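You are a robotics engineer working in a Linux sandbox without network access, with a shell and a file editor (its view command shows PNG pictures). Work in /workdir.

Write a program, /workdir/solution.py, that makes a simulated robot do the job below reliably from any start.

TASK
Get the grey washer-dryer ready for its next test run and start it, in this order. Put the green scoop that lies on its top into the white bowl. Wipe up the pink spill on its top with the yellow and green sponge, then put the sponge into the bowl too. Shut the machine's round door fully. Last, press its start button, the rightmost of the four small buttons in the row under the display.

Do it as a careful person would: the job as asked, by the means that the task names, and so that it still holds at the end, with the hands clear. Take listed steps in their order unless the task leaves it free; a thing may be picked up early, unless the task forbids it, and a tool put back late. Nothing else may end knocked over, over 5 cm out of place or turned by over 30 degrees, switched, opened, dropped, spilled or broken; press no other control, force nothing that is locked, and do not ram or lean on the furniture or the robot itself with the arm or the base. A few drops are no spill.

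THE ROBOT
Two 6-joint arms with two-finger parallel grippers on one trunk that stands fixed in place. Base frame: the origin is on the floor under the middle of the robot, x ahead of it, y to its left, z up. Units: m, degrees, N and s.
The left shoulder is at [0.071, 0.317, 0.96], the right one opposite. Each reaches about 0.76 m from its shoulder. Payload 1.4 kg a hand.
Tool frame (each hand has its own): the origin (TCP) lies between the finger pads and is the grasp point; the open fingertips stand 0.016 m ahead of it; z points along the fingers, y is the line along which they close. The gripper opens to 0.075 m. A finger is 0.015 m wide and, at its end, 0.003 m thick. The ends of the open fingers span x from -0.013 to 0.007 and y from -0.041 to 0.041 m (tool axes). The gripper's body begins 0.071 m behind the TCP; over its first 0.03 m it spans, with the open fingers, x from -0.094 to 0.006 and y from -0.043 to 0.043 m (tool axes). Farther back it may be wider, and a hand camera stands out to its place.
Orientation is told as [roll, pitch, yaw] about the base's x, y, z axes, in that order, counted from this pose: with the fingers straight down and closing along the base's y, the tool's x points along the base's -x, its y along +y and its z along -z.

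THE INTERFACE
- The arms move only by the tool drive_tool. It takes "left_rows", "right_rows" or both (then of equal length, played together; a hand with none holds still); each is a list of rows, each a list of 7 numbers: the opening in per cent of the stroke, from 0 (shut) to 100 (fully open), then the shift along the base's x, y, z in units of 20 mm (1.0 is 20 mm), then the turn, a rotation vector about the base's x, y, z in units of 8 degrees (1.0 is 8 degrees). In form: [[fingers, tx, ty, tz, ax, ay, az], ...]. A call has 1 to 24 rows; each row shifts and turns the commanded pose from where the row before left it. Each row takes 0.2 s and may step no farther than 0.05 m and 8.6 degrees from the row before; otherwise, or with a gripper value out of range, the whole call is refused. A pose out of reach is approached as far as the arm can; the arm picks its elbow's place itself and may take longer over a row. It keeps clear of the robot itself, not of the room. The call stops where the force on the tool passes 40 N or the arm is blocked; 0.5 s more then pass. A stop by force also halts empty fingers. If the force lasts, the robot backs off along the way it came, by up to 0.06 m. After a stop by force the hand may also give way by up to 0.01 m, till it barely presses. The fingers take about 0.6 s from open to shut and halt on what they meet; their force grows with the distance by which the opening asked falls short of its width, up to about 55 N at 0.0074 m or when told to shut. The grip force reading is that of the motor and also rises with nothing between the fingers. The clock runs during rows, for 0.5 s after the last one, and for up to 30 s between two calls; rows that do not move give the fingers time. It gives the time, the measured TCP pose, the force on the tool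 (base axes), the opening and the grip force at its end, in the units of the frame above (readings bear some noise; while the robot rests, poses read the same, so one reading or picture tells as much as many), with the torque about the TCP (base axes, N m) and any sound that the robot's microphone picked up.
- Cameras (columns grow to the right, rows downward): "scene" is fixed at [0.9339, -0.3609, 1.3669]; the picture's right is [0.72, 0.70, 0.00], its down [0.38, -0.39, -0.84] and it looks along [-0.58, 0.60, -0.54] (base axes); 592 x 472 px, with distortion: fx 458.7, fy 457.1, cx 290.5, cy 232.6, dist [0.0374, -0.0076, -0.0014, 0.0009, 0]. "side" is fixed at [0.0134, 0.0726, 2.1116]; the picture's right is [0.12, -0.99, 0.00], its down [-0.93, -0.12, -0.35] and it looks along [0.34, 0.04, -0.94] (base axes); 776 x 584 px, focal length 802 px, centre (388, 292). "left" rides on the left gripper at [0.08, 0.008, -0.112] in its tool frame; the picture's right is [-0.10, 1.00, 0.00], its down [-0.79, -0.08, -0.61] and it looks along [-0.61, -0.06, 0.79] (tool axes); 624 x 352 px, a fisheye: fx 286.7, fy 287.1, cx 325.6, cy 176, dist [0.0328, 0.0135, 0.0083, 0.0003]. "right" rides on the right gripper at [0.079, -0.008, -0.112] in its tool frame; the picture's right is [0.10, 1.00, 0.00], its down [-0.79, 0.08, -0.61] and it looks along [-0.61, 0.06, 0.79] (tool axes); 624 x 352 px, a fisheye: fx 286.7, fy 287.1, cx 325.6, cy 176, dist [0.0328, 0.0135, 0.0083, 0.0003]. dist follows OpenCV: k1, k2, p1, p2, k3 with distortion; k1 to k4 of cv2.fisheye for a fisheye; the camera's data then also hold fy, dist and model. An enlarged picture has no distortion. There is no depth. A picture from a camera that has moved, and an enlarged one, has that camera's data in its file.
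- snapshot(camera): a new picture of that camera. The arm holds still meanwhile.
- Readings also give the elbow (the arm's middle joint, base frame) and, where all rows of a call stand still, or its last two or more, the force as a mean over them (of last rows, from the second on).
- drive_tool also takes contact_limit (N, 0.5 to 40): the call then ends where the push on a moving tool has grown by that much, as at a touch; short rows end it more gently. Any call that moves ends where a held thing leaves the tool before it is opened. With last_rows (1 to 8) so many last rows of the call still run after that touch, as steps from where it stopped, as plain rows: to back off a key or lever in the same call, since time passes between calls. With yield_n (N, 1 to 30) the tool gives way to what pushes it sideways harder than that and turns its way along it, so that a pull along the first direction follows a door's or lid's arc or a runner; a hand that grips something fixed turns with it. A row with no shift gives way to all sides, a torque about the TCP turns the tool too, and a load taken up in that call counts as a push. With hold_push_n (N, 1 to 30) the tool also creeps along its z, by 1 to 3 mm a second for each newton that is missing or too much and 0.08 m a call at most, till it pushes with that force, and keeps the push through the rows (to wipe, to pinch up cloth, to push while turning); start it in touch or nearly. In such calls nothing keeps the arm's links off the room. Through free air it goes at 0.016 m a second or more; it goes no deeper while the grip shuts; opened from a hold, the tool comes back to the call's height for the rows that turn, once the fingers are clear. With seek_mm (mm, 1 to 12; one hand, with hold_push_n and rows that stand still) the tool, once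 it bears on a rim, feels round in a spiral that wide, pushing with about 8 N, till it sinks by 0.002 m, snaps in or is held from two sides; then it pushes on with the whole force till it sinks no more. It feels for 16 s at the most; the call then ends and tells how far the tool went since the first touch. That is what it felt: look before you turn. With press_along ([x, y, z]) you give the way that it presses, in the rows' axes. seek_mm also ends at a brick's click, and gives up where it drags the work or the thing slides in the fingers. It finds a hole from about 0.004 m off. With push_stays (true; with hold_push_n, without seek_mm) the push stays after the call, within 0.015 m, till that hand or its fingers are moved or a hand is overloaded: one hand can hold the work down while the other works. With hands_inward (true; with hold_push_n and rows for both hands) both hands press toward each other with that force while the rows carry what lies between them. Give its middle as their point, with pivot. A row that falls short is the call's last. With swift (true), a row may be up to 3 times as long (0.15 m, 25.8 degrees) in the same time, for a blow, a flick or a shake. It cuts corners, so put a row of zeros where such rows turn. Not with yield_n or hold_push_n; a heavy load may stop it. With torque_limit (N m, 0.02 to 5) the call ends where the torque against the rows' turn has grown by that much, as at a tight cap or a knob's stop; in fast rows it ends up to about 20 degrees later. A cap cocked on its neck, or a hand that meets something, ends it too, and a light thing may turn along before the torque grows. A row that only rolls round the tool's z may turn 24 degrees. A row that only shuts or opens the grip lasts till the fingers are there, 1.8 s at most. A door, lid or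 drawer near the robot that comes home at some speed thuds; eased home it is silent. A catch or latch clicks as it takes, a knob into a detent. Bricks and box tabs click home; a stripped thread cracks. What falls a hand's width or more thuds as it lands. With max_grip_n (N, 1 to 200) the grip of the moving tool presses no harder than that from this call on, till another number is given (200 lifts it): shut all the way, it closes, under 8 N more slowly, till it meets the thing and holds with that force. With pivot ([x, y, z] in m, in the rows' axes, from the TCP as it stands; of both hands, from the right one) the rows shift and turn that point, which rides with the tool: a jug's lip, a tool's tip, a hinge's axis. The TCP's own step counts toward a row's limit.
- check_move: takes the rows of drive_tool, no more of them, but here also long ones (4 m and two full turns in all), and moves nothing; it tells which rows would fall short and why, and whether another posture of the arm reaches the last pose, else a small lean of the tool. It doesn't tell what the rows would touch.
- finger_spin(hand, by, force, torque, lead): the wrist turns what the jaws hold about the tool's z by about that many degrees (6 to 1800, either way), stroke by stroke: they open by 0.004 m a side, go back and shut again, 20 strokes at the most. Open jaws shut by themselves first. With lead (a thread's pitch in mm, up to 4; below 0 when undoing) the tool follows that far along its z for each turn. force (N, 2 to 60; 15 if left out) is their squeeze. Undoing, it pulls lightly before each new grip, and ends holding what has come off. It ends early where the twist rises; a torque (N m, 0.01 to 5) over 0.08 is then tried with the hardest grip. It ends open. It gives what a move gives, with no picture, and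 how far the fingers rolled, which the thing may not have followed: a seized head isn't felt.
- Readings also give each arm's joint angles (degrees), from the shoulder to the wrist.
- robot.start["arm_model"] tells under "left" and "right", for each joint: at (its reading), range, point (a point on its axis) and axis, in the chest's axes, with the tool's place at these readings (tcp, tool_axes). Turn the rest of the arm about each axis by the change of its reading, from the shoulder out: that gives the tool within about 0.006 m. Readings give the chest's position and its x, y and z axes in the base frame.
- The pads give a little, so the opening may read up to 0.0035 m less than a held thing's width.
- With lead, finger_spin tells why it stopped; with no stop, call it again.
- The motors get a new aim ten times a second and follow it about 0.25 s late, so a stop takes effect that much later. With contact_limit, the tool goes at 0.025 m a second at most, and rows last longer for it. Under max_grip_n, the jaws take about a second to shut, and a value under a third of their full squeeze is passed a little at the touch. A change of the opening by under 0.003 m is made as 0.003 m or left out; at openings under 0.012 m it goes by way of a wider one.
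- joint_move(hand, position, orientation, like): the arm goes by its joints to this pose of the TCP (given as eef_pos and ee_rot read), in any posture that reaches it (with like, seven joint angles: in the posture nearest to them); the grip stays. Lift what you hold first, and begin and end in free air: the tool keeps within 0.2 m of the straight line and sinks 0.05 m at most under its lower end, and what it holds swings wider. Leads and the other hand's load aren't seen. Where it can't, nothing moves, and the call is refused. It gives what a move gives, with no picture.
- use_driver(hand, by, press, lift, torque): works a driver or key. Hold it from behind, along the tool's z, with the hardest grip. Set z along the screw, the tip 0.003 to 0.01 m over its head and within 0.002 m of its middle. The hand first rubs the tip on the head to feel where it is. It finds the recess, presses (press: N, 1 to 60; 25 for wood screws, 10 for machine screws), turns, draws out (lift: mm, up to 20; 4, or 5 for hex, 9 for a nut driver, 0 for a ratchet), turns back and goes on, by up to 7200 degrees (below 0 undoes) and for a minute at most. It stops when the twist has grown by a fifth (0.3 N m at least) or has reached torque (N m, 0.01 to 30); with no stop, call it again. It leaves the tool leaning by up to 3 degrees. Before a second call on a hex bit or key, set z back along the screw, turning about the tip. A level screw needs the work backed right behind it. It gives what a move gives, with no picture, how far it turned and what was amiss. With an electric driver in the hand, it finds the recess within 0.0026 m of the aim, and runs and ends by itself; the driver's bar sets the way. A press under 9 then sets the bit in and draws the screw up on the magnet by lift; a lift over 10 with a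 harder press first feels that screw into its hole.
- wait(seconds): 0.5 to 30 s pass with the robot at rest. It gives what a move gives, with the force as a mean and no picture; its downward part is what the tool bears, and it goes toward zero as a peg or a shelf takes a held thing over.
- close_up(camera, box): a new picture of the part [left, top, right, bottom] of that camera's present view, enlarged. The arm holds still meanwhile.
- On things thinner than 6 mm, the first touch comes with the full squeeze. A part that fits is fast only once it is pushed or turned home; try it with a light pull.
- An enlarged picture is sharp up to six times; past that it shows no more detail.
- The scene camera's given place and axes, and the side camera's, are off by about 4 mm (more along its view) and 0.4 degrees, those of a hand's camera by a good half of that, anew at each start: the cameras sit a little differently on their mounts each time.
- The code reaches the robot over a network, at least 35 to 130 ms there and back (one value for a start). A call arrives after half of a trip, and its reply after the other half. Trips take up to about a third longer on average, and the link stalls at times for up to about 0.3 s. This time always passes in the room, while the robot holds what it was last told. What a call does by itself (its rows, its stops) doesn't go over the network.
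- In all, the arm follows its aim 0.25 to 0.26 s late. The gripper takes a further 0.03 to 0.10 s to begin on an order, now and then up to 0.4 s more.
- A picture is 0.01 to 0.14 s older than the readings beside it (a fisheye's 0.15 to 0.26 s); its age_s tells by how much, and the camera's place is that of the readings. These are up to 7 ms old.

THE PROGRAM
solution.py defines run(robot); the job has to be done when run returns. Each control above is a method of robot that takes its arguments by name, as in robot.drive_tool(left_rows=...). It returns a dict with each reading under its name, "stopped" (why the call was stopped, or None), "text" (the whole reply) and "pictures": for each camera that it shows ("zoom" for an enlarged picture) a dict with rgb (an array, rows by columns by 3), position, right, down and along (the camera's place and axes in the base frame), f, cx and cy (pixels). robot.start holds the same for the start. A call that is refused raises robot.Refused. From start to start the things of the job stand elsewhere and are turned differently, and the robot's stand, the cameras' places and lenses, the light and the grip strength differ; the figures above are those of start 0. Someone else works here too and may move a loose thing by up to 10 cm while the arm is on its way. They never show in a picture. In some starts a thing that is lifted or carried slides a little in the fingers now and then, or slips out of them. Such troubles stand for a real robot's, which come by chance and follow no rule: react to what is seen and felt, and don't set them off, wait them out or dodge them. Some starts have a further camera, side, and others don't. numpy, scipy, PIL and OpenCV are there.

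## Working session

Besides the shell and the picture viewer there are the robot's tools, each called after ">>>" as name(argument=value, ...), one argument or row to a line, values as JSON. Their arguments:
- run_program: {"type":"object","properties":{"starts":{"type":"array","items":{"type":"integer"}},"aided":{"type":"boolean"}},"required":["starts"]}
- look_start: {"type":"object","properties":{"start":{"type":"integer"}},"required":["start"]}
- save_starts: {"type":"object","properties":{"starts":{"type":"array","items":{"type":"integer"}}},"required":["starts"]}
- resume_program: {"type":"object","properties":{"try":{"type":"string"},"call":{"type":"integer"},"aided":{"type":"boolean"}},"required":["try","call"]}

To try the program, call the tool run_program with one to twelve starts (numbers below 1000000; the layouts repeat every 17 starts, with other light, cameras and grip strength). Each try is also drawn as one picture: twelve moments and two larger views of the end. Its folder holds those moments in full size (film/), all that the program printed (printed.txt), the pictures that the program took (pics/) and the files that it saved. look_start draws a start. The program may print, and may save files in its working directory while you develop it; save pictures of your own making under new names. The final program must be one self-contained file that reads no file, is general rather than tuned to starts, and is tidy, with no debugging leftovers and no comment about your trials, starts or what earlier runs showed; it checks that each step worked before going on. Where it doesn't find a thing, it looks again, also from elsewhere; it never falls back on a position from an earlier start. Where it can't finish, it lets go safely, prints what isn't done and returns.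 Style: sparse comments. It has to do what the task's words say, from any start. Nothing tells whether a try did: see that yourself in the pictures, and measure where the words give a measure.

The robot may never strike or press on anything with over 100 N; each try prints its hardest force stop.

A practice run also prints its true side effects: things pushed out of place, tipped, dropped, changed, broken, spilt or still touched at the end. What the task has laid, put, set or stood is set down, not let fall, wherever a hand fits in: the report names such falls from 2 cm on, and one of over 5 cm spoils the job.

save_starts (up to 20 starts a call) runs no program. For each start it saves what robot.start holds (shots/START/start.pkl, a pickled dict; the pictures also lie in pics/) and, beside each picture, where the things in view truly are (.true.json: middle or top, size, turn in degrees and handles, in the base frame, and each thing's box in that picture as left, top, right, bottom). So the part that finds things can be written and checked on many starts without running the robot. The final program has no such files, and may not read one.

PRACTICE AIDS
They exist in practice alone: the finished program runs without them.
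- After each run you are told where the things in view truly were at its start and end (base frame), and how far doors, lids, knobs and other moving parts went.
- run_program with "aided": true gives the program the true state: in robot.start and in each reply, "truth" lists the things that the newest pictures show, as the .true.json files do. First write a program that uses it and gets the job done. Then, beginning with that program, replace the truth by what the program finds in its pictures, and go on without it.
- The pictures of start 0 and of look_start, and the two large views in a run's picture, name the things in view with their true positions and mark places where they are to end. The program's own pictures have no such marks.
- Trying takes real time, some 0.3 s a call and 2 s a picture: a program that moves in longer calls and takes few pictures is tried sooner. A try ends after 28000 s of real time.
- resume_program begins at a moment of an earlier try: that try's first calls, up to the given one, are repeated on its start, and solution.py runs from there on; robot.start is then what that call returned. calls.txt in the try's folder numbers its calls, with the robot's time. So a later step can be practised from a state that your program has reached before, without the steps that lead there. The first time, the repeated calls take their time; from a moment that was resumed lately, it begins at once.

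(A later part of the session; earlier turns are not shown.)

>>> run_program(
  starts=[201,202,203,204,205,206,207,208,209,210,211,212],
)

```text
start 201: the program ran to its end; ended at 276 s after 185 calls; force stops 0; side effects: none; picture: runs/023_start201/film.png
truly, at the start (base frame, m): powder scoop middle [0.581, 0.51, 0.866], turned -45.0 degrees; weighing bowl middle [0.556, 0.337, 0.902], turned -45.0 degrees; sponge middle [0.322, 0.528, 0.868]; grey washer-dryer door middle [0.267, 0.228, 0.552], turned to 25.0 degrees (shut 0.0, open 135.0); grey washer-dryer start button middle [0.369, 0.249, 0.784], slid to -0.0 (shut 0.0, open 0.002); grey washer-dryer power button middle [0.209, 0.408, 0.817], slid to -0.0 (shut 0.0, open 0.002); grey washer-dryer program dial middle [0.241, 0.363, 0.797], turned to 45.0 degrees (shut 0.0, open 315.0); grey washer-dryer delay button middle [0.297, 0.321, 0.784], slid to -0.0 (shut 0.0, open 0.002); grey washer-dryer rinse plus button middle [0.321, 0.297, 0.784], slid to -0.0 (shut 0.0, open 0.002); masking tape strip middle [0.33, 0.289, 0.831], turned -45.0 degrees; grey washer-dryer prewash button middle [0.345, 0.273, 0.784], slid to -0.0 (shut 0.0, open 0.002)
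truly, at the end (base frame, m): powder scoop middle [0.548, 0.334, 0.864], turned 2.0 degrees; weighing bowl middle [0.556, 0.337, 0.902], turned -45.0 degrees; sponge middle [0.569, 0.338, 0.889]; grey washer-dryer door middle [0.339, 0.281, 0.552], turned to -0.0 degrees (shut 0.0, open 135.0); grey washer-dryer start button middle [0.369, 0.249, 0.784], slid to -0.0 (shut 0.0, open 0.002); grey washer-dryer power button middle [0.209, 0.408, 0.817], slid to -0.0 (shut 0.0, open 0.002); grey washer-dryer program dial middle [0.241, 0.363, 0.797], turned to 45.0 degrees (shut 0.0, open 315.0); grey washer-dryer delay button middle [0.297, 0.321, 0.784], slid to -0.0 (shut 0.0, open 0.002); masking tape strip middle [0.33, 0.289, 0.831], turned -45.0 degrees; grey washer-dryer rinse plus button middle [0.321, 0.297, 0.784], slid to -0.0 (shut 0.0, open 0.002); grey washer-dryer prewash button middle [0.345, 0.273, 0.784], slid to -0.0 (shut 0.0, open 0.002)
truly, parts that move: grey washer-dryer door turns from 0 (shut) to 135 (open) degrees: 25 at the start, -0 to 25 on the way, -0 at the end; grey washer-dryer start button slides from 0 (shut) to 2 (open) mm: -0 at the start, -0 to -0 on the way, -0 at the end; grey washer-dryer power button slides from 0 (shut) to 2 (open) mm: -0 at the start, -0 to -0 on the way, -0 at the end; grey washer-dryer program dial turns from 0 (shut) to 315 (open) degrees: 45 at the start, 45 to 45 on the way, 45 at the end; grey washer-dryer delay button slides from 0 (shut) to 2 (open) mm: -0 at the start, -0 to -0 on the way, -0 at the end; grey washer-dryer rinse plus button slides from 0 (shut) to 2 (open) mm: -0 at the start, -0 to -0 on the way, -0 at the end; grey washer-dryer prewash button slides from 0 (shut) to 2 (open) mm: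 -0 at the start, -0 to -0 on the way, -0 at the end; grey washer-dryer spin dial turns from -90 (shut) to 90 (open) degrees: 30 at the start, 30 to 30 on the way, 30 at the end

start 202: the simulator could not run this start; take another

start 203: the program ran to its end; ended at 357 s after 219 calls; force stops 0; side effects: none; picture: runs/023_start203/film.png
truly, at the start (base frame, m): powder scoop middle [0.581, 0.51, 0.866], turned -45.0 degrees; weighing bowl middle [0.556, 0.337, 0.902], turned -45.0 degrees; sponge middle [0.322, 0.528, 0.868]; grey washer-dryer door middle [0.267, 0.228, 0.552], turned to 25.0 degrees (shut 0.0, open 135.0); grey washer-dryer start button middle [0.369, 0.249, 0.784], slid to -0.0 (shut 0.0, open 0.002); grey washer-dryer power button middle [0.209, 0.408, 0.817], slid to -0.0 (shut 0.0, open 0.002); grey washer-dryer program dial middle [0.241, 0.363, 0.797], turned to 45.0 degrees (shut 0.0, open 315.0); grey washer-dryer delay button middle [0.297, 0.321, 0.784], slid to -0.0 (shut 0.0, open 0.002); grey washer-dryer rinse plus button middle [0.321, 0.297, 0.784], slid to -0.0 (shut 0.0, open 0.002); masking tape strip middle [0.33, 0.289, 0.831], turned -45.0 degrees; grey washer-dryer prewash button middle [0.345, 0.273, 0.784], slid to -0.0 (shut 0.0, open 0.002)
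truly, at the end (base frame, m): powder scoop middle [0.551, 0.34, 0.864], turned 5.0 degrees; weighing bowl middle [0.556, 0.337, 0.902], turned -45.0 degrees; sponge middle [0.567, 0.338, 0.89]; grey washer-dryer door middle [0.339, 0.281, 0.552], turned to -0.0 degrees (shut 0.0, open 135.0); grey washer-dryer start button middle [0.369, 0.249, 0.784], slid to -0.0 (shut 0.0, open 0.002); grey washer-dryer power button middle [0.209, 0.408, 0.817], slid to -0.0 (shut 0.0, open 0.002); grey washer-dryer program dial middle [0.241, 0.363, 0.797], turned to 45.0 degrees (shut 0.0, open 315.0); grey washer-dryer delay button middle [0.297, 0.321, 0.784], slid to -0.0 (shut 0.0, open 0.002); masking tape strip middle [0.33, 0.289, 0.831], turned -45.0 degrees; grey washer-dryer rinse plus button middle [0.321, 0.297, 0.784], slid to -0.0 (shut 0.0, open 0.002); grey washer-dryer prewash button middle [0.345, 0.273, 0.784], slid to -0.0 (shut 0.0, open 0.002)
truly, parts that move: grey washer-dryer door turns from 0 (shut) to 135 (open) degrees: 25 at the start, -0 to 25 on the way, -0 at the end; grey washer-dryer start button slides from 0 (shut) to 2 (open) mm: -0 at the start, -0 to -0 on the way, -0 at the end; grey washer-dryer power button slides from 0 (shut) to 2 (open) mm: -0 at the start, -0 to -0 on the way, -0 at the end; grey washer-dryer program dial turns from 0 (shut) to 315 (open) degrees: 45 at the start, 45 to 45 on the way, 45 at the end; grey washer-dryer delay button slides from 0 (shut) to 2 (open) mm: -0 at the start, -0 to -0 on the way, -0 at the end; grey washer-dryer rinse plus button slides from 0 (shut) to 2 (open) mm: -0 at the start, -0 to -0 on the way, -0 at the end; grey washer-dryer prewash button slides from 0 (shut) to 2 (open) mm: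 -0 at the start, -0 to -0 on the way, -0 at the end; grey washer-dryer spin dial turns from -90 (shut) to 90 (open) degrees: 30 at the start, 30 to 30 on the way, 30 at the end
Trying again: the machine did not start

start 204: the program ran to its end; ended at 290 s after 184 calls; force stops 0; side effects: none; picture: runs/023_start204/film.png
truly, at the start (base frame, m): powder scoop middle [0.651, 0.439, 0.866], turned -45.0 degrees; weighing bowl middle [0.626, 0.266, 0.902], turned -45.0 degrees; sponge middle [0.393, 0.457, 0.868]; grey washer-dryer door middle [0.338, 0.157, 0.552], turned to 25.0 degrees (shut 0.0, open 135.0); grey washer-dryer start button middle [0.44, 0.178, 0.784], slid to -0.0 (shut 0.0, open 0.002); grey washer-dryer power button middle [0.28, 0.338, 0.817], slid to -0.0 (shut 0.0, open 0.002); slim washer power button middle [-0.038, 0.71, 0.801], slid to -0.0 (shut 0.0, open 0.002); grey washer-dryer program dial middle [0.312, 0.292, 0.797], turned to 45.0 degrees (shut 0.0, open 315.0); grey washer-dryer delay button middle [0.367, 0.25, 0.784], slid to -0.0 (shut 0.0, open 0.002); grey washer-dryer drum light button middle [0.527, 0.091, 0.814], slid to -0.0 (shut 0.0, open 0.002); grey washer-dryer rinse plus button middle [0.392, 0.226, 0.784], slid to -0.0 (shut 0.0, open 0.002); masking tape strip middle [0.401, 0.219, 0.831], turned -45.0 degrees; grey washer-dryer spin dial middle [0.486, 0.121, 0.796], turned to 30.0 degrees (shut -90.0, open 90.0); slim washer temperature dial middle [-0.149, 0.81, 0.762], turned to 30.0 degrees (shut -90.0, open 90.0)
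truly, at the end (base frame, m): powder scoop middle [0.623, 0.271, 0.864], turned -29.0 degrees; weighing bowl middle [0.626, 0.266, 0.902], turned -45.0 degrees; sponge middle [0.637, 0.265, 0.89]; grey washer-dryer door middle [0.41, 0.21, 0.552], turned to -0.0 degrees (shut 0.0, open 135.0); grey washer-dryer start button middle [0.44, 0.178, 0.784], slid to -0.0 (shut 0.0, open 0.002); grey washer-dryer power button middle [0.28, 0.338, 0.817], slid to -0.0 (shut 0.0, open 0.002); slim washer power button middle [-0.038, 0.71, 0.801], slid to -0.0 (shut 0.0, open 0.002); grey washer-dryer program dial middle [0.312, 0.292, 0.797], turned to 45.0 degrees (shut 0.0, open 315.0); grey washer-dryer drum light button middle [0.527, 0.091, 0.814], slid to -0.0 (shut 0.0, open 0.002); grey washer-dryer delay button middle [0.367, 0.25, 0.784], slid to -0.0 (shut 0.0, open 0.002)
truly, parts that move: grey washer-dryer door turns from 0 (shut) to 135 (open) degrees: 25 at the start, -0 to 25 on the way, -0 at the end; grey washer-dryer start button slides from 0 (shut) to 2 (open) mm: -0 at the start, -0 to -0 on the way, -0 at the end; grey washer-dryer power button slides from 0 (shut) to 2 (open) mm: -0 at the start, -0 to -0 on the way, -0 at the end; slim washer power button slides from 0 (shut) to 2 (open) mm: -0 at the start, -0 to -0 on the way, -0 at the end; grey washer-dryer program dial turns from 0 (shut) to 315 (open) degrees: 45 at the start, 45 to 45 on the way, 45 at the end; grey washer-dryer delay button slides from 0 (shut) to 2 (open) mm: -0 at the start, -0 to -0 on the way, -0 at the end; grey washer-dryer drum light button slides from 0 (shut) to 2 (open) mm: -0 at the start, -0 to -0 on the way, -0 at the end; grey washer-dryer rinse plus button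 slides from 0 (shut) to 2 (open) mm: -0 at the start, -0 to -0 on the way, -0 at the end

start 205: the program ran to its end; ended at 322 s after 203 calls; force stops 1, the hardest at 40 N; side effects: none; picture: runs/023_start205/film.png
truly, at the start (base frame, m): powder scoop middle [0.687, 0.474, 0.866], turned -45.0 degrees; weighing bowl middle [0.662, 0.301, 0.902], turned -45.0 degrees; sponge middle [0.429, 0.492, 0.868]; grey washer-dryer door middle [0.373, 0.192, 0.552], turned to 25.0 degrees (shut 0.0, open 135.0); grey washer-dryer start button middle [0.475, 0.213, 0.784], slid to -0.0 (shut 0.0, open 0.002); grey washer-dryer program dial middle [0.347, 0.327, 0.797], turned to 45.0 degrees (shut 0.0, open 315.0); grey washer-dryer delay button middle [0.403, 0.285, 0.784], slid to -0.0 (shut 0.0, open 0.002); slim washer temperature dial middle [-0.113, 0.846, 0.762], turned to 30.0 degrees (shut -90.0, open 90.0); grey washer-dryer rinse plus button middle [0.427, 0.261, 0.784], slid to -0.0 (shut 0.0, open 0.002); masking tape strip middle [0.436, 0.254, 0.831], turned -45.0 degrees
truly, at the end (base frame, m): powder scoop middle [0.663, 0.287, 0.867], turned 29.0 degrees; weighing bowl middle [0.662, 0.301, 0.902], turned -45.0 degrees; sponge middle [0.66, 0.316, 0.885]; grey washer-dryer door middle [0.445, 0.246, 0.552], turned to -0.0 degrees (shut 0.0, open 135.0); grey washer-dryer start button middle [0.475, 0.213, 0.784], slid to -0.0 (shut 0.0, open 0.002); grey washer-dryer power button middle [0.315, 0.373, 0.817], slid to -0.0 (shut 0.0, open 0.002); grey washer-dryer program dial middle [0.347, 0.327, 0.797], turned to 45.0 degrees (shut 0.0, open 315.0); grey washer-dryer delay button middle [0.403, 0.285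, 0.784], slid to -0.0 (shut 0.0, open 0.002)
truly, parts that move: grey washer-dryer door turns from 0 (shut) to 135 (open) degrees: 25 at the start, -0 to 25 on the way, -0 at the end; grey washer-dryer start button slides from 0 (shut) to 2 (open) mm: -0 at the start, -0 to -0 on the way, -0 at the end; grey washer-dryer program dial turns from 0 (shut) to 315 (open) degrees: 45 at the start, 45 to 45 on the way, 45 at the end; grey washer-dryer delay button slides from 0 (shut) to 2 (open) mm: -0 at the start, -0 to -0 on the way, -0 at the end; slim washer temperature dial turns from -90 (shut) to 90 (open) degrees: 30 at the start, 30 to 30 on the way, 30 at the end; grey washer-dryer rinse plus button slides from 0 (shut) to 2 (open) mm: -0 at the start, -0 to -0 on the way, -0 at the end; grey washer-dryer power button slides from 0 (shut) to 2 (open) mm: -0 at the start, -0 to -0 on the way, -0 at the end; grey washer-dryer prewash button slides from 0 (shut) to 2 (open) mm: -0 at the start, -0 to -0 on the way, -0 at the end
Trying again: stopped in row 3 (right hand): the force on the tool passed its limit at 40 N (the readings are from after the stop); the commanded pose is now the measured one

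start 206: the program ran to its end; ended at 269 s after 180 calls; force stops 0; side effects: none; picture: runs/023_start206/film.png
truly, at the start (base frame, m): powder scoop middle [0.651, 0.51, 0.866], turned -45.0 degrees; weighing bowl middle [0.626, 0.337, 0.902], turned -45.0 degrees; sponge middle [0.393, 0.528, 0.868]; grey washer-dryer door middle [0.338, 0.228, 0.552], turned to 25.0 degrees (shut 0.0, open 135.0); grey washer-dryer start button middle [0.44, 0.249, 0.784], slid to -0.0 (shut 0.0, open 0.002); grey washer-dryer power button middle [0.28, 0.408, 0.817], slid to -0.0 (shut 0.0, open 0.002); grey washer-dryer program dial middle [0.312, 0.363, 0.797], turned to 45.0 degrees (shut 0.0, open 315.0); grey washer-dryer delay button middle [0.367, 0.321, 0.784], slid to -0.0 (shut 0.0, open 0.002); grey washer-dryer rinse plus button middle [0.392, 0.297, 0.784], slid to -0.0 (shut 0.0, open 0.002); masking tape strip middle [0.401, 0.289, 0.831], turned -45.0 degrees; grey washer-dryer prewash button middle [0.416, 0.273, 0.784], slid to -0.0 (shut 0.0, open 0.002); slim washer temperature dial middle [-0.149, 0.881, 0.762], turned to 30.0 degrees (shut -90.0, open 90.0)
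truly, at the end (base frame, m): powder scoop middle [0.623, 0.344, 0.864], turned -30.0 degrees; weighing bowl middle [0.626, 0.337, 0.902], turned -45.0 degrees; sponge middle [0.638, 0.337, 0.89]; grey washer-dryer door middle [0.41, 0.281, 0.552], turned to -0.0 degrees (shut 0.0, open 135.0); grey washer-dryer start button middle [0.44, 0.249, 0.784], slid to -0.0 (shut 0.0, open 0.002); grey washer-dryer power button middle [0.28, 0.408, 0.817], slid to -0.0 (shut 0.0, open 0.002); grey washer-dryer program dial middle [0.312, 0.363, 0.797], turned to 45.0 degrees (shut 0.0, open 315.0); grey washer-dryer delay button middle [0.367, 0.321, 0.784], slid to -0.0 (shut 0.0, open 0.002); masking tape strip middle [0.401, 0.289, 0.831], turned -45.0 degrees; grey washer-dryer rinse plus button middle [0.392, 0.297, 0.784], slid to -0.0 (shut 0.0, open 0.002)
truly, parts that move: grey washer-dryer door turns from 0 (shut) to 135 (open) degrees: 25 at the start, -0 to 25 on the way, -0 at the end; grey washer-dryer start button slides from 0 (shut) to 2 (open) mm: -0 at the start, -0 to -0 on the way, -0 at the end; grey washer-dryer power button slides from 0 (shut) to 2 (open) mm: -0 at the start, -0 to -0 on the way, -0 at the end; grey washer-dryer program dial turns from 0 (shut) to 315 (open) degrees: 45 at the start, 45 to 45 on the way, 45 at the end; grey washer-dryer delay button slides from 0 (shut) to 2 (open) mm: -0 at the start, -0 to -0 on the way, -0 at the end; grey washer-dryer rinse plus button slides from 0 (shut) to 2 (open) mm: -0 at the start, -0 to -0 on the way, -0 at the end; grey washer-dryer prewash button slides from 0 (shut) to 2 (open) mm: -0 at the start, -0 to -0 on the way, -0 at the end; slim washer temperature dial turns from -90 (shut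) to 90 (open) degrees: 30 at the start, 30 to 30 on the way, 30 at the end

start 207: the program ran to its end; ended at 284 s after 184 calls; force stops 0; side effects: none; picture: runs/023_start207/film.png
truly, at the start (base frame, m): powder scoop middle [0.581, 0.51, 0.866], turned -45.0 degrees; weighing bowl middle [0.556, 0.337, 0.902], turned -45.0 degrees; sponge middle [0.322, 0.528, 0.868]; grey washer-dryer door middle [0.267, 0.228, 0.552], turned to 25.0 degrees (shut 0.0, open 135.0); grey washer-dryer start button middle [0.369, 0.249, 0.784], slid to -0.0 (shut 0.0, open 0.002); grey washer-dryer program dial middle [0.241, 0.363, 0.797], turned to 45.0 degrees (shut 0.0, open 315.0); masking tape strip middle [0.33, 0.289, 0.831], turned -45.0 degrees
truly, at the end (base frame, m): powder scoop middle [0.55, 0.333, 0.864], turned 14.0 degrees; weighing bowl middle [0.556, 0.337, 0.902], turned -45.0 degrees; sponge middle [0.566, 0.338, 0.89]; grey washer-dryer door middle [0.339, 0.281, 0.552], turned to -0.0 degrees (shut 0.0, open 135.0); grey washer-dryer start button middle [0.369, 0.249, 0.784], slid to -0.0 (shut 0.0, open 0.002); grey washer-dryer power button middle [0.209, 0.408, 0.817], slid to -0.0 (shut 0.0, open 0.002); grey washer-dryer program dial middle [0.241, 0.363, 0.797], turned to 45.0 degrees (shut 0.0, open 315.0); grey washer-dryer delay button middle [0.297, 0.321, 0.784], slid to -0.0 (shut 0.0, open 0.002); masking tape strip middle [0.33, 0.289, 0.831], turned -45.0 degrees; grey washer-dryer rinse plus button middle [0.321, 0.297, 0.784], slid to -0.0 (shut 0.0, open 0.002); grey washer-dryer prewash button middle [0.345, 0.273, 0.784], slid to -0.0 (shut 0.0, open 0.002)
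truly, parts that move: grey washer-dryer door turns from 0 (shut) to 135 (open) degrees: 25 at the start, -0 to 25 on the way, -0 at the end; grey washer-dryer start button slides from 0 (shut) to 2 (open) mm: -0 at the start, -0 to -0 on the way, -0 at the end; grey washer-dryer program dial turns from 0 (shut) to 315 (open) degrees: 45 at the start, 45 to 45 on the way, 45 at the end; grey washer-dryer power button slides from 0 (shut) to 2 (open) mm: -0 at the start, -0 to -0 on the way, -0 at the end; grey washer-dryer delay button slides from 0 (shut) to 2 (open) mm: -0 at the start, -0 to -0 on the way, -0 at the end; grey washer-dryer rinse plus button slides from 0 (shut) to 2 (open) mm: -0 at the start, -0 to -0 on the way, -0 at the end; grey washer-dryer prewash button slides from 0 (shut) to 2 (open) mm: -0 at the start, -0 to -0 on the way, -0 at the end; grey washer-dryer spin dial turns from -90 (shut) to 90 (open) degrees: 30 at the start, 30 to 30 on the way, 30 at the end

start 208: the program ran to its end; ended at 283 s after 184 calls; force stops 0; side effects: none; picture: runs/023_start208/film.png
truly, at the start (base frame, m): powder scoop middle [0.651, 0.51, 0.866], turned -45.0 degrees; weighing bowl middle [0.626, 0.337, 0.902], turned -45.0 degrees; sponge middle [0.392, 0.528, 0.868]; grey washer-dryer door middle [0.338, 0.228, 0.552], turned to 25.0 degrees (shut 0.0, open 135.0); grey washer-dryer start button middle [0.44, 0.249, 0.784], slid to -0.0 (shut 0.0, open 0.002); grey washer-dryer power button middle [0.28, 0.408, 0.817], slid to -0.0 (shut 0.0, open 0.002); grey washer-dryer program dial middle [0.312, 0.363, 0.797], turned to 45.0 degrees (shut 0.0, open 315.0); grey washer-dryer delay button middle [0.367,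 0.321, 0.784], slid to -0.0 (shut 0.0, open 0.002); grey washer-dryer rinse plus button middle [0.392, 0.297, 0.784], slid to -0.0 (shut 0.0, open 0.002); masking tape strip middle [0.401, 0.289, 0.831], turned -45.0 degrees; grey washer-dryer prewash button middle [0.416, 0.273, 0.784], slid to -0.0 (shut 0.0, open 0.002); slim washer temperature dial middle [-0.149, 0.881, 0.762], turned to 30.0 degrees (shut -90.0, open 90.0)
truly, at the end (base frame, m): powder scoop middle [0.619, 0.336, 0.865], turned 44.0 degrees; weighing bowl middle [0.626, 0.337, 0.902], turned -45.0 degrees; sponge middle [0.641, 0.338, 0.888]; grey washer-dryer door middle [0.41, 0.281, 0.552], turned to -0.0 degrees (shut 0.0, open 135.0); grey washer-dryer start button middle [0.44, 0.249, 0.784], slid to -0.0 (shut 0.0, open 0.002); grey washer-dryer power button middle [0.28, 0.408, 0.817], slid to -0.0 (shut 0.0, open 0.002); grey washer-dryer program dial middle [0.312, 0.363, 0.797], turned to 45.0 degrees (shut 0.0, open 315.0); grey washer-dryer delay button middle [0.367, 0.321, 0.784], slid to -0.0 (shut 0.0, open 0.002); masking tape strip middle [0.401, 0.289, 0.831], turned -45.0 degrees; grey washer-dryer rinse plus button middle [0.392, 0.297, 0.784], slid to -0.0 (shut 0.0, open 0.002)
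truly, parts that move: grey washer-dryer door turns from 0 (shut) to 135 (open) degrees: 25 at the start, -0 to 25 on the way, -0 at the end; grey washer-dryer start button slides from 0 (shut) to 2 (open) mm: -0 at the start, -0 to -0 on the way, -0 at the end; grey washer-dryer power button slides from 0 (shut) to 2 (open) mm: -0 at the start, -0 to -0 on the way, -0 at the end; grey washer-dryer program dial turns from 0 (shut) to 315 (open) degrees: 45 at the start, 45 to 45 on the way, 45 at the end; grey washer-dryer delay button slides from 0 (shut) to 2 (open) mm: -0 at the start, -0 to -0 on the way, -0 at the end; grey washer-dryer rinse plus button slides from 0 (shut) to 2 (open) mm: -0 at the start, -0 to -0 on the way, -0 at the end; grey washer-dryer prewash button slides from 0 (shut) to 2 (open) mm: -0 at the start, -0 to -0 on the way, -0 at the end; slim washer temperature dial turns from -90 (shut) to 90 (open) degrees: 30 at the start, 30 to 30 on the way, 30 at the end

start 209: the program ran to its end; ended at 302 s after 201 calls; force stops 0; side effects: none; picture: runs/023_start209/film.png
truly, at the start (base frame, m): powder scoop middle [0.581, 0.51, 0.866], turned -45.0 degrees; weighing bowl middle [0.556, 0.337, 0.902], turned -45.0 degrees; sponge middle [0.322, 0.528, 0.868]; grey washer-dryer door middle [0.267, 0.228, 0.552], turned to 25.0 degrees (shut 0.0, open 135.0); grey washer-dryer start button middle [0.369, 0.249, 0.784], slid to -0.0 (shut 0.0, open 0.002); grey washer-dryer power button middle [0.209, 0.408, 0.817], slid to -0.0 (shut 0.0, open 0.002); grey washer-dryer program dial middle [0.241, 0.363, 0.797], turned to 45.0 degrees (shut 0.0, open 315.0); grey washer-dryer delay button middle [0.297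, 0.321, 0.784], slid to -0.0 (shut 0.0, open 0.002); grey washer-dryer rinse plus button middle [0.321, 0.297, 0.784], slid to -0.0 (shut 0.0, open 0.002); masking tape strip middle [0.33, 0.289, 0.831], turned -45.0 degrees; grey washer-dryer prewash button middle [0.345, 0.273, 0.784], slid to -0.0 (shut 0.0, open 0.002)
truly, at the end (base frame, m): powder scoop middle [0.548, 0.338, 0.864], turned -4.0 degrees; weighing bowl middle [0.556, 0.337, 0.902], turned -45.0 degrees; sponge middle [0.564, 0.347, 0.89]; grey washer-dryer door middle [0.339, 0.281, 0.552], turned to -0.0 degrees (shut 0.0, open 135.0); grey washer-dryer start button middle [0.369, 0.249, 0.784], slid to -0.0 (shut 0.0, open 0.002); grey washer-dryer power button middle [0.209, 0.408, 0.817], slid to -0.0 (shut 0.0, open 0.002); grey washer-dryer program dial middle [0.241, 0.363, 0.797], turned to 45.0 degrees (shut 0.0, open 315.0); grey washer-dryer delay button middle [0.297, 0.321, 0.784], slid to -0.0 (shut 0.0, open 0.002); masking tape strip middle [0.33, 0.289, 0.831], turned -45.0 degrees; grey washer-dryer rinse plus button middle [0.321, 0.297, 0.784], slid to -0.0 (shut 0.0, open 0.002); grey washer-dryer prewash button middle [0.345, 0.273, 0.784], slid to -0.0 (shut 0.0, open 0.002)
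truly, parts that move: grey washer-dryer door turns from 0 (shut) to 135 (open) degrees: 25 at the start, -0 to 25 on the way, -0 at the end; grey washer-dryer start button slides from 0 (shut) to 2 (open) mm: -0 at the start, -0 to -0 on the way, -0 at the end; grey washer-dryer power button slides from 0 (shut) to 2 (open) mm: -0 at the start, -0 to -0 on the way, -0 at the end; grey washer-dryer program dial turns from 0 (shut) to 315 (open) degrees: 45 at the start, 45 to 45 on the way, 45 at the end; grey washer-dryer delay button slides from 0 (shut) to 2 (open) mm: -0 at the start, -0 to -0 on the way, -0 at the end; grey washer-dryer rinse plus button slides from 0 (shut) to 2 (open) mm: -0 at the start, -0 to -0 on the way, -0 at the end; grey washer-dryer prewash button slides from 0 (shut) to 2 (open) mm: -0 at the start, -0 to -0 on the way, -0 at the end; slim washer power button slides from 0 (shut) to 2 (open) mm: -0 at the start, -0 to -0 on the way, -0 at the end
Trying again: the scoop is not where it was

start 210: the program ran to its end; ended at 292 s after 184 calls; force stops 0; side effects: none; picture: runs/023_start210/film.png
truly, at the start (base frame, m): powder scoop middle [0.581, 0.51, 0.866], turned -45.0 degrees; weighing bowl middle [0.556, 0.337, 0.902], turned -45.0 degrees; sponge middle [0.322, 0.528, 0.868]; grey washer-dryer door middle [0.267, 0.228, 0.552], turned to 25.0 degrees (shut 0.0, open 135.0); grey washer-dryer start button middle [0.369, 0.249, 0.784], slid to -0.0 (shut 0.0, open 0.002); grey washer-dryer power button middle [0.209, 0.408, 0.817], slid to -0.0 (shut 0.0, open 0.002); grey washer-dryer program dial middle [0.241, 0.363, 0.797], turned to 45.0 degrees (shut 0.0, open 315.0); grey washer-dryer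 delay button middle [0.297, 0.321, 0.784], slid to -0.0 (shut 0.0, open 0.002); grey washer-dryer rinse plus button middle [0.321, 0.297, 0.784], slid to -0.0 (shut 0.0, open 0.002); masking tape strip middle [0.33, 0.289, 0.831], turned -45.0 degrees; grey washer-dryer prewash button middle [0.345, 0.273, 0.784], slid to -0.0 (shut 0.0, open 0.002)
truly, at the end (base frame, m): powder scoop middle [0.553, 0.337, 0.864], turned 3.0 degrees; weighing bowl middle [0.556, 0.337, 0.902], turned -45.0 degrees; sponge middle [0.57, 0.339, 0.89]; grey washer-dryer door middle [0.339, 0.281, 0.552], turned to -0.0 degrees (shut 0.0, open 135.0); grey washer-dryer start button middle [0.369, 0.249, 0.784], slid to -0.0 (shut 0.0, open 0.002); grey washer-dryer power button middle [0.209, 0.408, 0.817], slid to -0.0 (shut 0.0, open 0.002); grey washer-dryer program dial middle [0.241, 0.363, 0.797], turned to 45.0 degrees (shut 0.0, open 315.0); grey washer-dryer delay button middle [0.297, 0.321, 0.784], slid to -0.0 (shut 0.0, open 0.002); masking tape strip middle [0.33, 0.289, 0.831], turned -45.0 degrees; grey washer-dryer rinse plus button middle [0.321, 0.297, 0.784], slid to -0.0 (shut 0.0, open 0.002); grey washer-dryer prewash button middle [0.345, 0.273, 0.784], slid to -0.0 (shut 0.0, open 0.002)
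truly, parts that move: grey washer-dryer door turns from 0 (shut) to 135 (open) degrees: 25 at the start, -0 to 25 on the way, -0 at the end; grey washer-dryer start button slides from 0 (shut) to 2 (open) mm: -0 at the start, -0 to -0 on the way, -0 at the end; grey washer-dryer power button slides from 0 (shut) to 2 (open) mm: -0 at the start, -0 to -0 on the way, -0 at the end; grey washer-dryer program dial turns from 0 (shut) to 315 (open) degrees: 45 at the start, 45 to 45 on the way, 45 at the end; grey washer-dryer delay button slides from 0 (shut) to 2 (open) mm: -0 at the start, -0 to -0 on the way, -0 at the end; grey washer-dryer rinse plus button slides from 0 (shut) to 2 (open) mm: -0 at the start, -0 to -0 on the way, -0 at the end; grey washer-dryer prewash button slides from 0 (shut) to 2 (open) mm: -0 at the start, -0 to -0 on the way, -0 at the end; grey washer-dryer spin dial turns from -90 (shut) to 90 (open) degrees: 30 at the start, 30 to 30 on the way, 30 at the end

start 211: the program ran to its end; ended at 275 s after 182 calls; force stops 0; side effects: none; picture: runs/023_start211/film.png
truly, at the start (base frame, m): powder scoop middle [0.581, 0.51, 0.866], turned -45.0 degrees; weighing bowl middle [0.556, 0.337, 0.902], turned -45.0 degrees; sponge middle [0.322, 0.528, 0.868]; grey washer-dryer door middle [0.267, 0.228, 0.552], turned to 25.0 degrees (shut 0.0, open 135.0); grey washer-dryer start button middle [0.369, 0.249, 0.784], slid to -0.0 (shut 0.0, open 0.002); grey washer-dryer power button middle [0.209, 0.408, 0.817], slid to -0.0 (shut 0.0, open 0.002); grey washer-dryer program dial middle [0.241, 0.363, 0.797], turned to 45.0 degrees (shut 0.0, open 315.0); grey washer-dryer delay button middle [0.297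, 0.321, 0.784], slid to -0.0 (shut 0.0, open 0.002); slim washer power button middle [-0.108, 0.781, 0.801], slid to -0.0 (shut 0.0, open 0.002); grey washer-dryer rinse plus button middle [0.321, 0.297, 0.784], slid to -0.0 (shut 0.0, open 0.002); masking tape strip middle [0.33, 0.289, 0.831], turned -45.0 degrees; slim washer prewash button middle [-0.132, 0.805, 0.799], slid to -0.0 (shut 0.0, open 0.002); slim washer rinse plus button middle [-0.132, 0.805, 0.778], slid to -0.0 (shut 0.0, open 0.002); grey washer-dryer prewash button middle [0.345, 0.273, 0.784], slid to -0.0 (shut 0.0, open 0.002); slim washer no spin button middle [-0.132, 0.805, 0.758], slid to -0.0 (shut 0.0, open 0.002); slim washer start button middle [-0.132, 0.805, 0.738], slid to -0.0 (shut 0.0, open 0.002)
truly, at the end (base frame, m): powder scoop middle [0.55, 0.335, 0.864], turned -2.0 degrees; weighing bowl middle [0.556, 0.337, 0.902], turned -45.0 degrees; sponge middle [0.57, 0.337, 0.889]; grey washer-dryer door middle [0.339, 0.281, 0.552], turned to -0.0 degrees (shut 0.0, open 135.0); grey washer-dryer start button middle [0.369, 0.249, 0.784], slid to -0.0 (shut 0.0, open 0.002); grey washer-dryer power button middle [0.209, 0.408, 0.817], slid to -0.0 (shut 0.0, open 0.002); grey washer-dryer program dial middle [0.241, 0.363, 0.797], turned to 45.0 degrees (shut 0.0, open 315.0); grey washer-dryer delay button middle [0.297, 0.321, 0.784], slid to -0.0 (shut 0.0, open 0.002); slim washer power button middle [-0.108, 0.781, 0.801], slid to -0.0 (shut 0.0, open 0.002); masking tape strip middle [0.33, 0.289, 0.831], turned -45.0 degrees; grey washer-dryer rinse plus button middle [0.321, 0.297, 0.784], slid to -0.0 (shut 0.0, open 0.002); slim washer prewash button middle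 [-0.132, 0.805, 0.799], slid to -0.0 (shut 0.0, open 0.002); slim washer rinse plus button middle [-0.132, 0.805, 0.778], slid to -0.0 (shut 0.0, open 0.002); slim washer no spin button middle [-0.132, 0.805, 0.758], slid to -0.0 (shut 0.0, open 0.002); grey washer-dryer prewash button middle [0.345, 0.273, 0.784], slid to -0.0 (shut 0.0, open 0.002)
truly, parts that move: grey washer-dryer door turns from 0 (shut) to 135 (open) degrees: 25 at the start, -0 to 25 on the way, -0 at the end; grey washer-dryer start button slides from 0 (shut) to 2 (open) mm: -0 at the start, -0 to -0 on the way, -0 at the end; grey washer-dryer power button slides from 0 (shut) to 2 (open) mm: -0 at the start, -0 to -0 on the way, -0 at the end; grey washer-dryer program dial turns from 0 (shut) to 315 (open) degrees: 45 at the start, 45 to 45 on the way, 45 at the end; grey washer-dryer delay button slides from 0 (shut) to 2 (open) mm: -0 at the start, -0 to -0 on the way, -0 at the end; slim washer power button slides from 0 (shut) to 2 (open) mm: -0 at the start, -0 to -0 on the way, -0 at the end; grey washer-dryer rinse plus button slides from 0 (shut) to 2 (open) mm: -0 at the start, -0 to -0 on the way, -0 at the end; slim washer prewash button slides from 0 (shut) to 2 (open) mm: -0 at the start, -0 to -0 on the way, -0 at the end

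start 212: the program ran to its end; ended at 303 s after 196 calls; force stops 0; side effects: none; picture: runs/023_start212/film.png
truly, at the start (base frame, m): powder scoop middle [0.581, 0.51, 0.866], turned -45.0 degrees; weighing bowl middle [0.556, 0.337, 0.902], turned -45.0 degrees; sponge middle [0.322, 0.528, 0.868]; grey washer-dryer door middle [0.267, 0.228, 0.552], turned to 25.0 degrees (shut 0.0, open 135.0); grey washer-dryer start button middle [0.369, 0.249, 0.784], slid to -0.0 (shut 0.0, open 0.002); grey washer-dryer program dial middle [0.241, 0.363, 0.797], turned to 45.0 degrees (shut 0.0, open 315.0)
truly, at the end (base frame, m): powder scoop middle [0.549, 0.332, 0.865], turned -6.0 degrees; weighing bowl middle [0.556, 0.337, 0.902], turned -45.0 degrees; sponge middle [0.565, 0.345, 0.889]; grey washer-dryer door middle [0.339, 0.281, 0.552], turned to -0.0 degrees (shut 0.0, open 135.0); grey washer-dryer program dial middle [0.241, 0.363, 0.797], turned to 45.0 degrees (shut 0.0, open 315.0); masking tape strip middle [0.33, 0.289, 0.831], turned -45.0 degrees
truly, parts that move: grey washer-dryer door turns from 0 (shut) to 135 (open) degrees: 25 at the start, -0 to 25 on the way, -0 at the end; grey washer-dryer start button slides from 0 (shut) to 2 (open) mm: -0 at the start, -0 to -0 on the way, -0 at the end; grey washer-dryer program dial turns from 0 (shut) to 315 (open) degrees: 45 at the start, 45 to 45 on the way, 45 at the end; grey washer-dryer power button slides from 0 (shut) to 2 (open) mm: -0 at the start, -0 to -0 on the way, -0 at the end; slim washer power button slides from 0 (shut) to 2 (open) mm: -0 at the start, -0 to -0 on the way, -0 at the end; grey washer-dryer delay button slides from 0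 (shut) to 2 (open) mm: -0 at the start, -0 to -0 on the way, -0 at the end; grey washer-dryer rinse plus button slides from 0 (shut) to 2 (open) mm: -0 at the start, -0 to -0 on the way, -0 at the end; slim washer start button slides from 0 (shut) to 2 (open) mm: -0 at the start, -0 to -0 on the way, -0 at the end
Trying again: the scoop is not where it was
```

```bash
cd /workdir && ls runs | tail -15 && ls runs/023_start205 runs/023_start205/pics | head -80 && cat runs/023_start205/printed.txt
```

```text
021_start19
021_start22
022_start22
022_start27
023_start201
023_start203
023_start204
023_start205
023_start206
023_start207
023_start208
023_start209
023_start210
023_start211
023_start212
runs/023_start205:
calls.txt
film
film.png
pics
printed.txt
solution.py

runs/023_start205/pics:
000_left.json
000_left.png
000_right.json
000_right.png
000_scene.json
000_scene.png
000_side.json
000_side.png
001_left.json
001_left.png
002_zoom.json
002_zoom.png
003_zoom.json
003_zoom.png
007_left.json
007_left.png
008_zoom.json
008_zoom.png
009_zoom.json
009_zoom.png
012_left.json
012_left.png
013_zoom.json
013_zoom.png
014_zoom.json
014_zoom.png
015_left.json
015_left.png
021_left.json
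021_left.png
028_left.json
028_left.png
033_left.json
033_left.png
035_left.json
035_left.png
038_left.json
038_left.png
039_left.json
039_left.png
040_zoom.json
040_zoom.png
041_zoom.json
041_zoom.png
044_left.json
044_left.png
045_left.json
045_left.png
046_zoom.json
046_zoom.png
047_zoom.json
047_zoom.png
050_left.json
050_left.png
051_left.json
051_left.png
053_zoom.json
053_zoom.png
054_zoom.json
054_zoom.png
061_left.json
061_left.png
062_zoom.json
062_zoom.png
063_zoom.json
063_zoom.png
065_left.json
065_left.png
066_zoom.json
066_zoom.png
067_zoom.json
Trying again: stopped in row 3 (right hand): the force on the tool passed its limit at 40 N (the readings are from after the stop); the commanded pose is now the measured one
```

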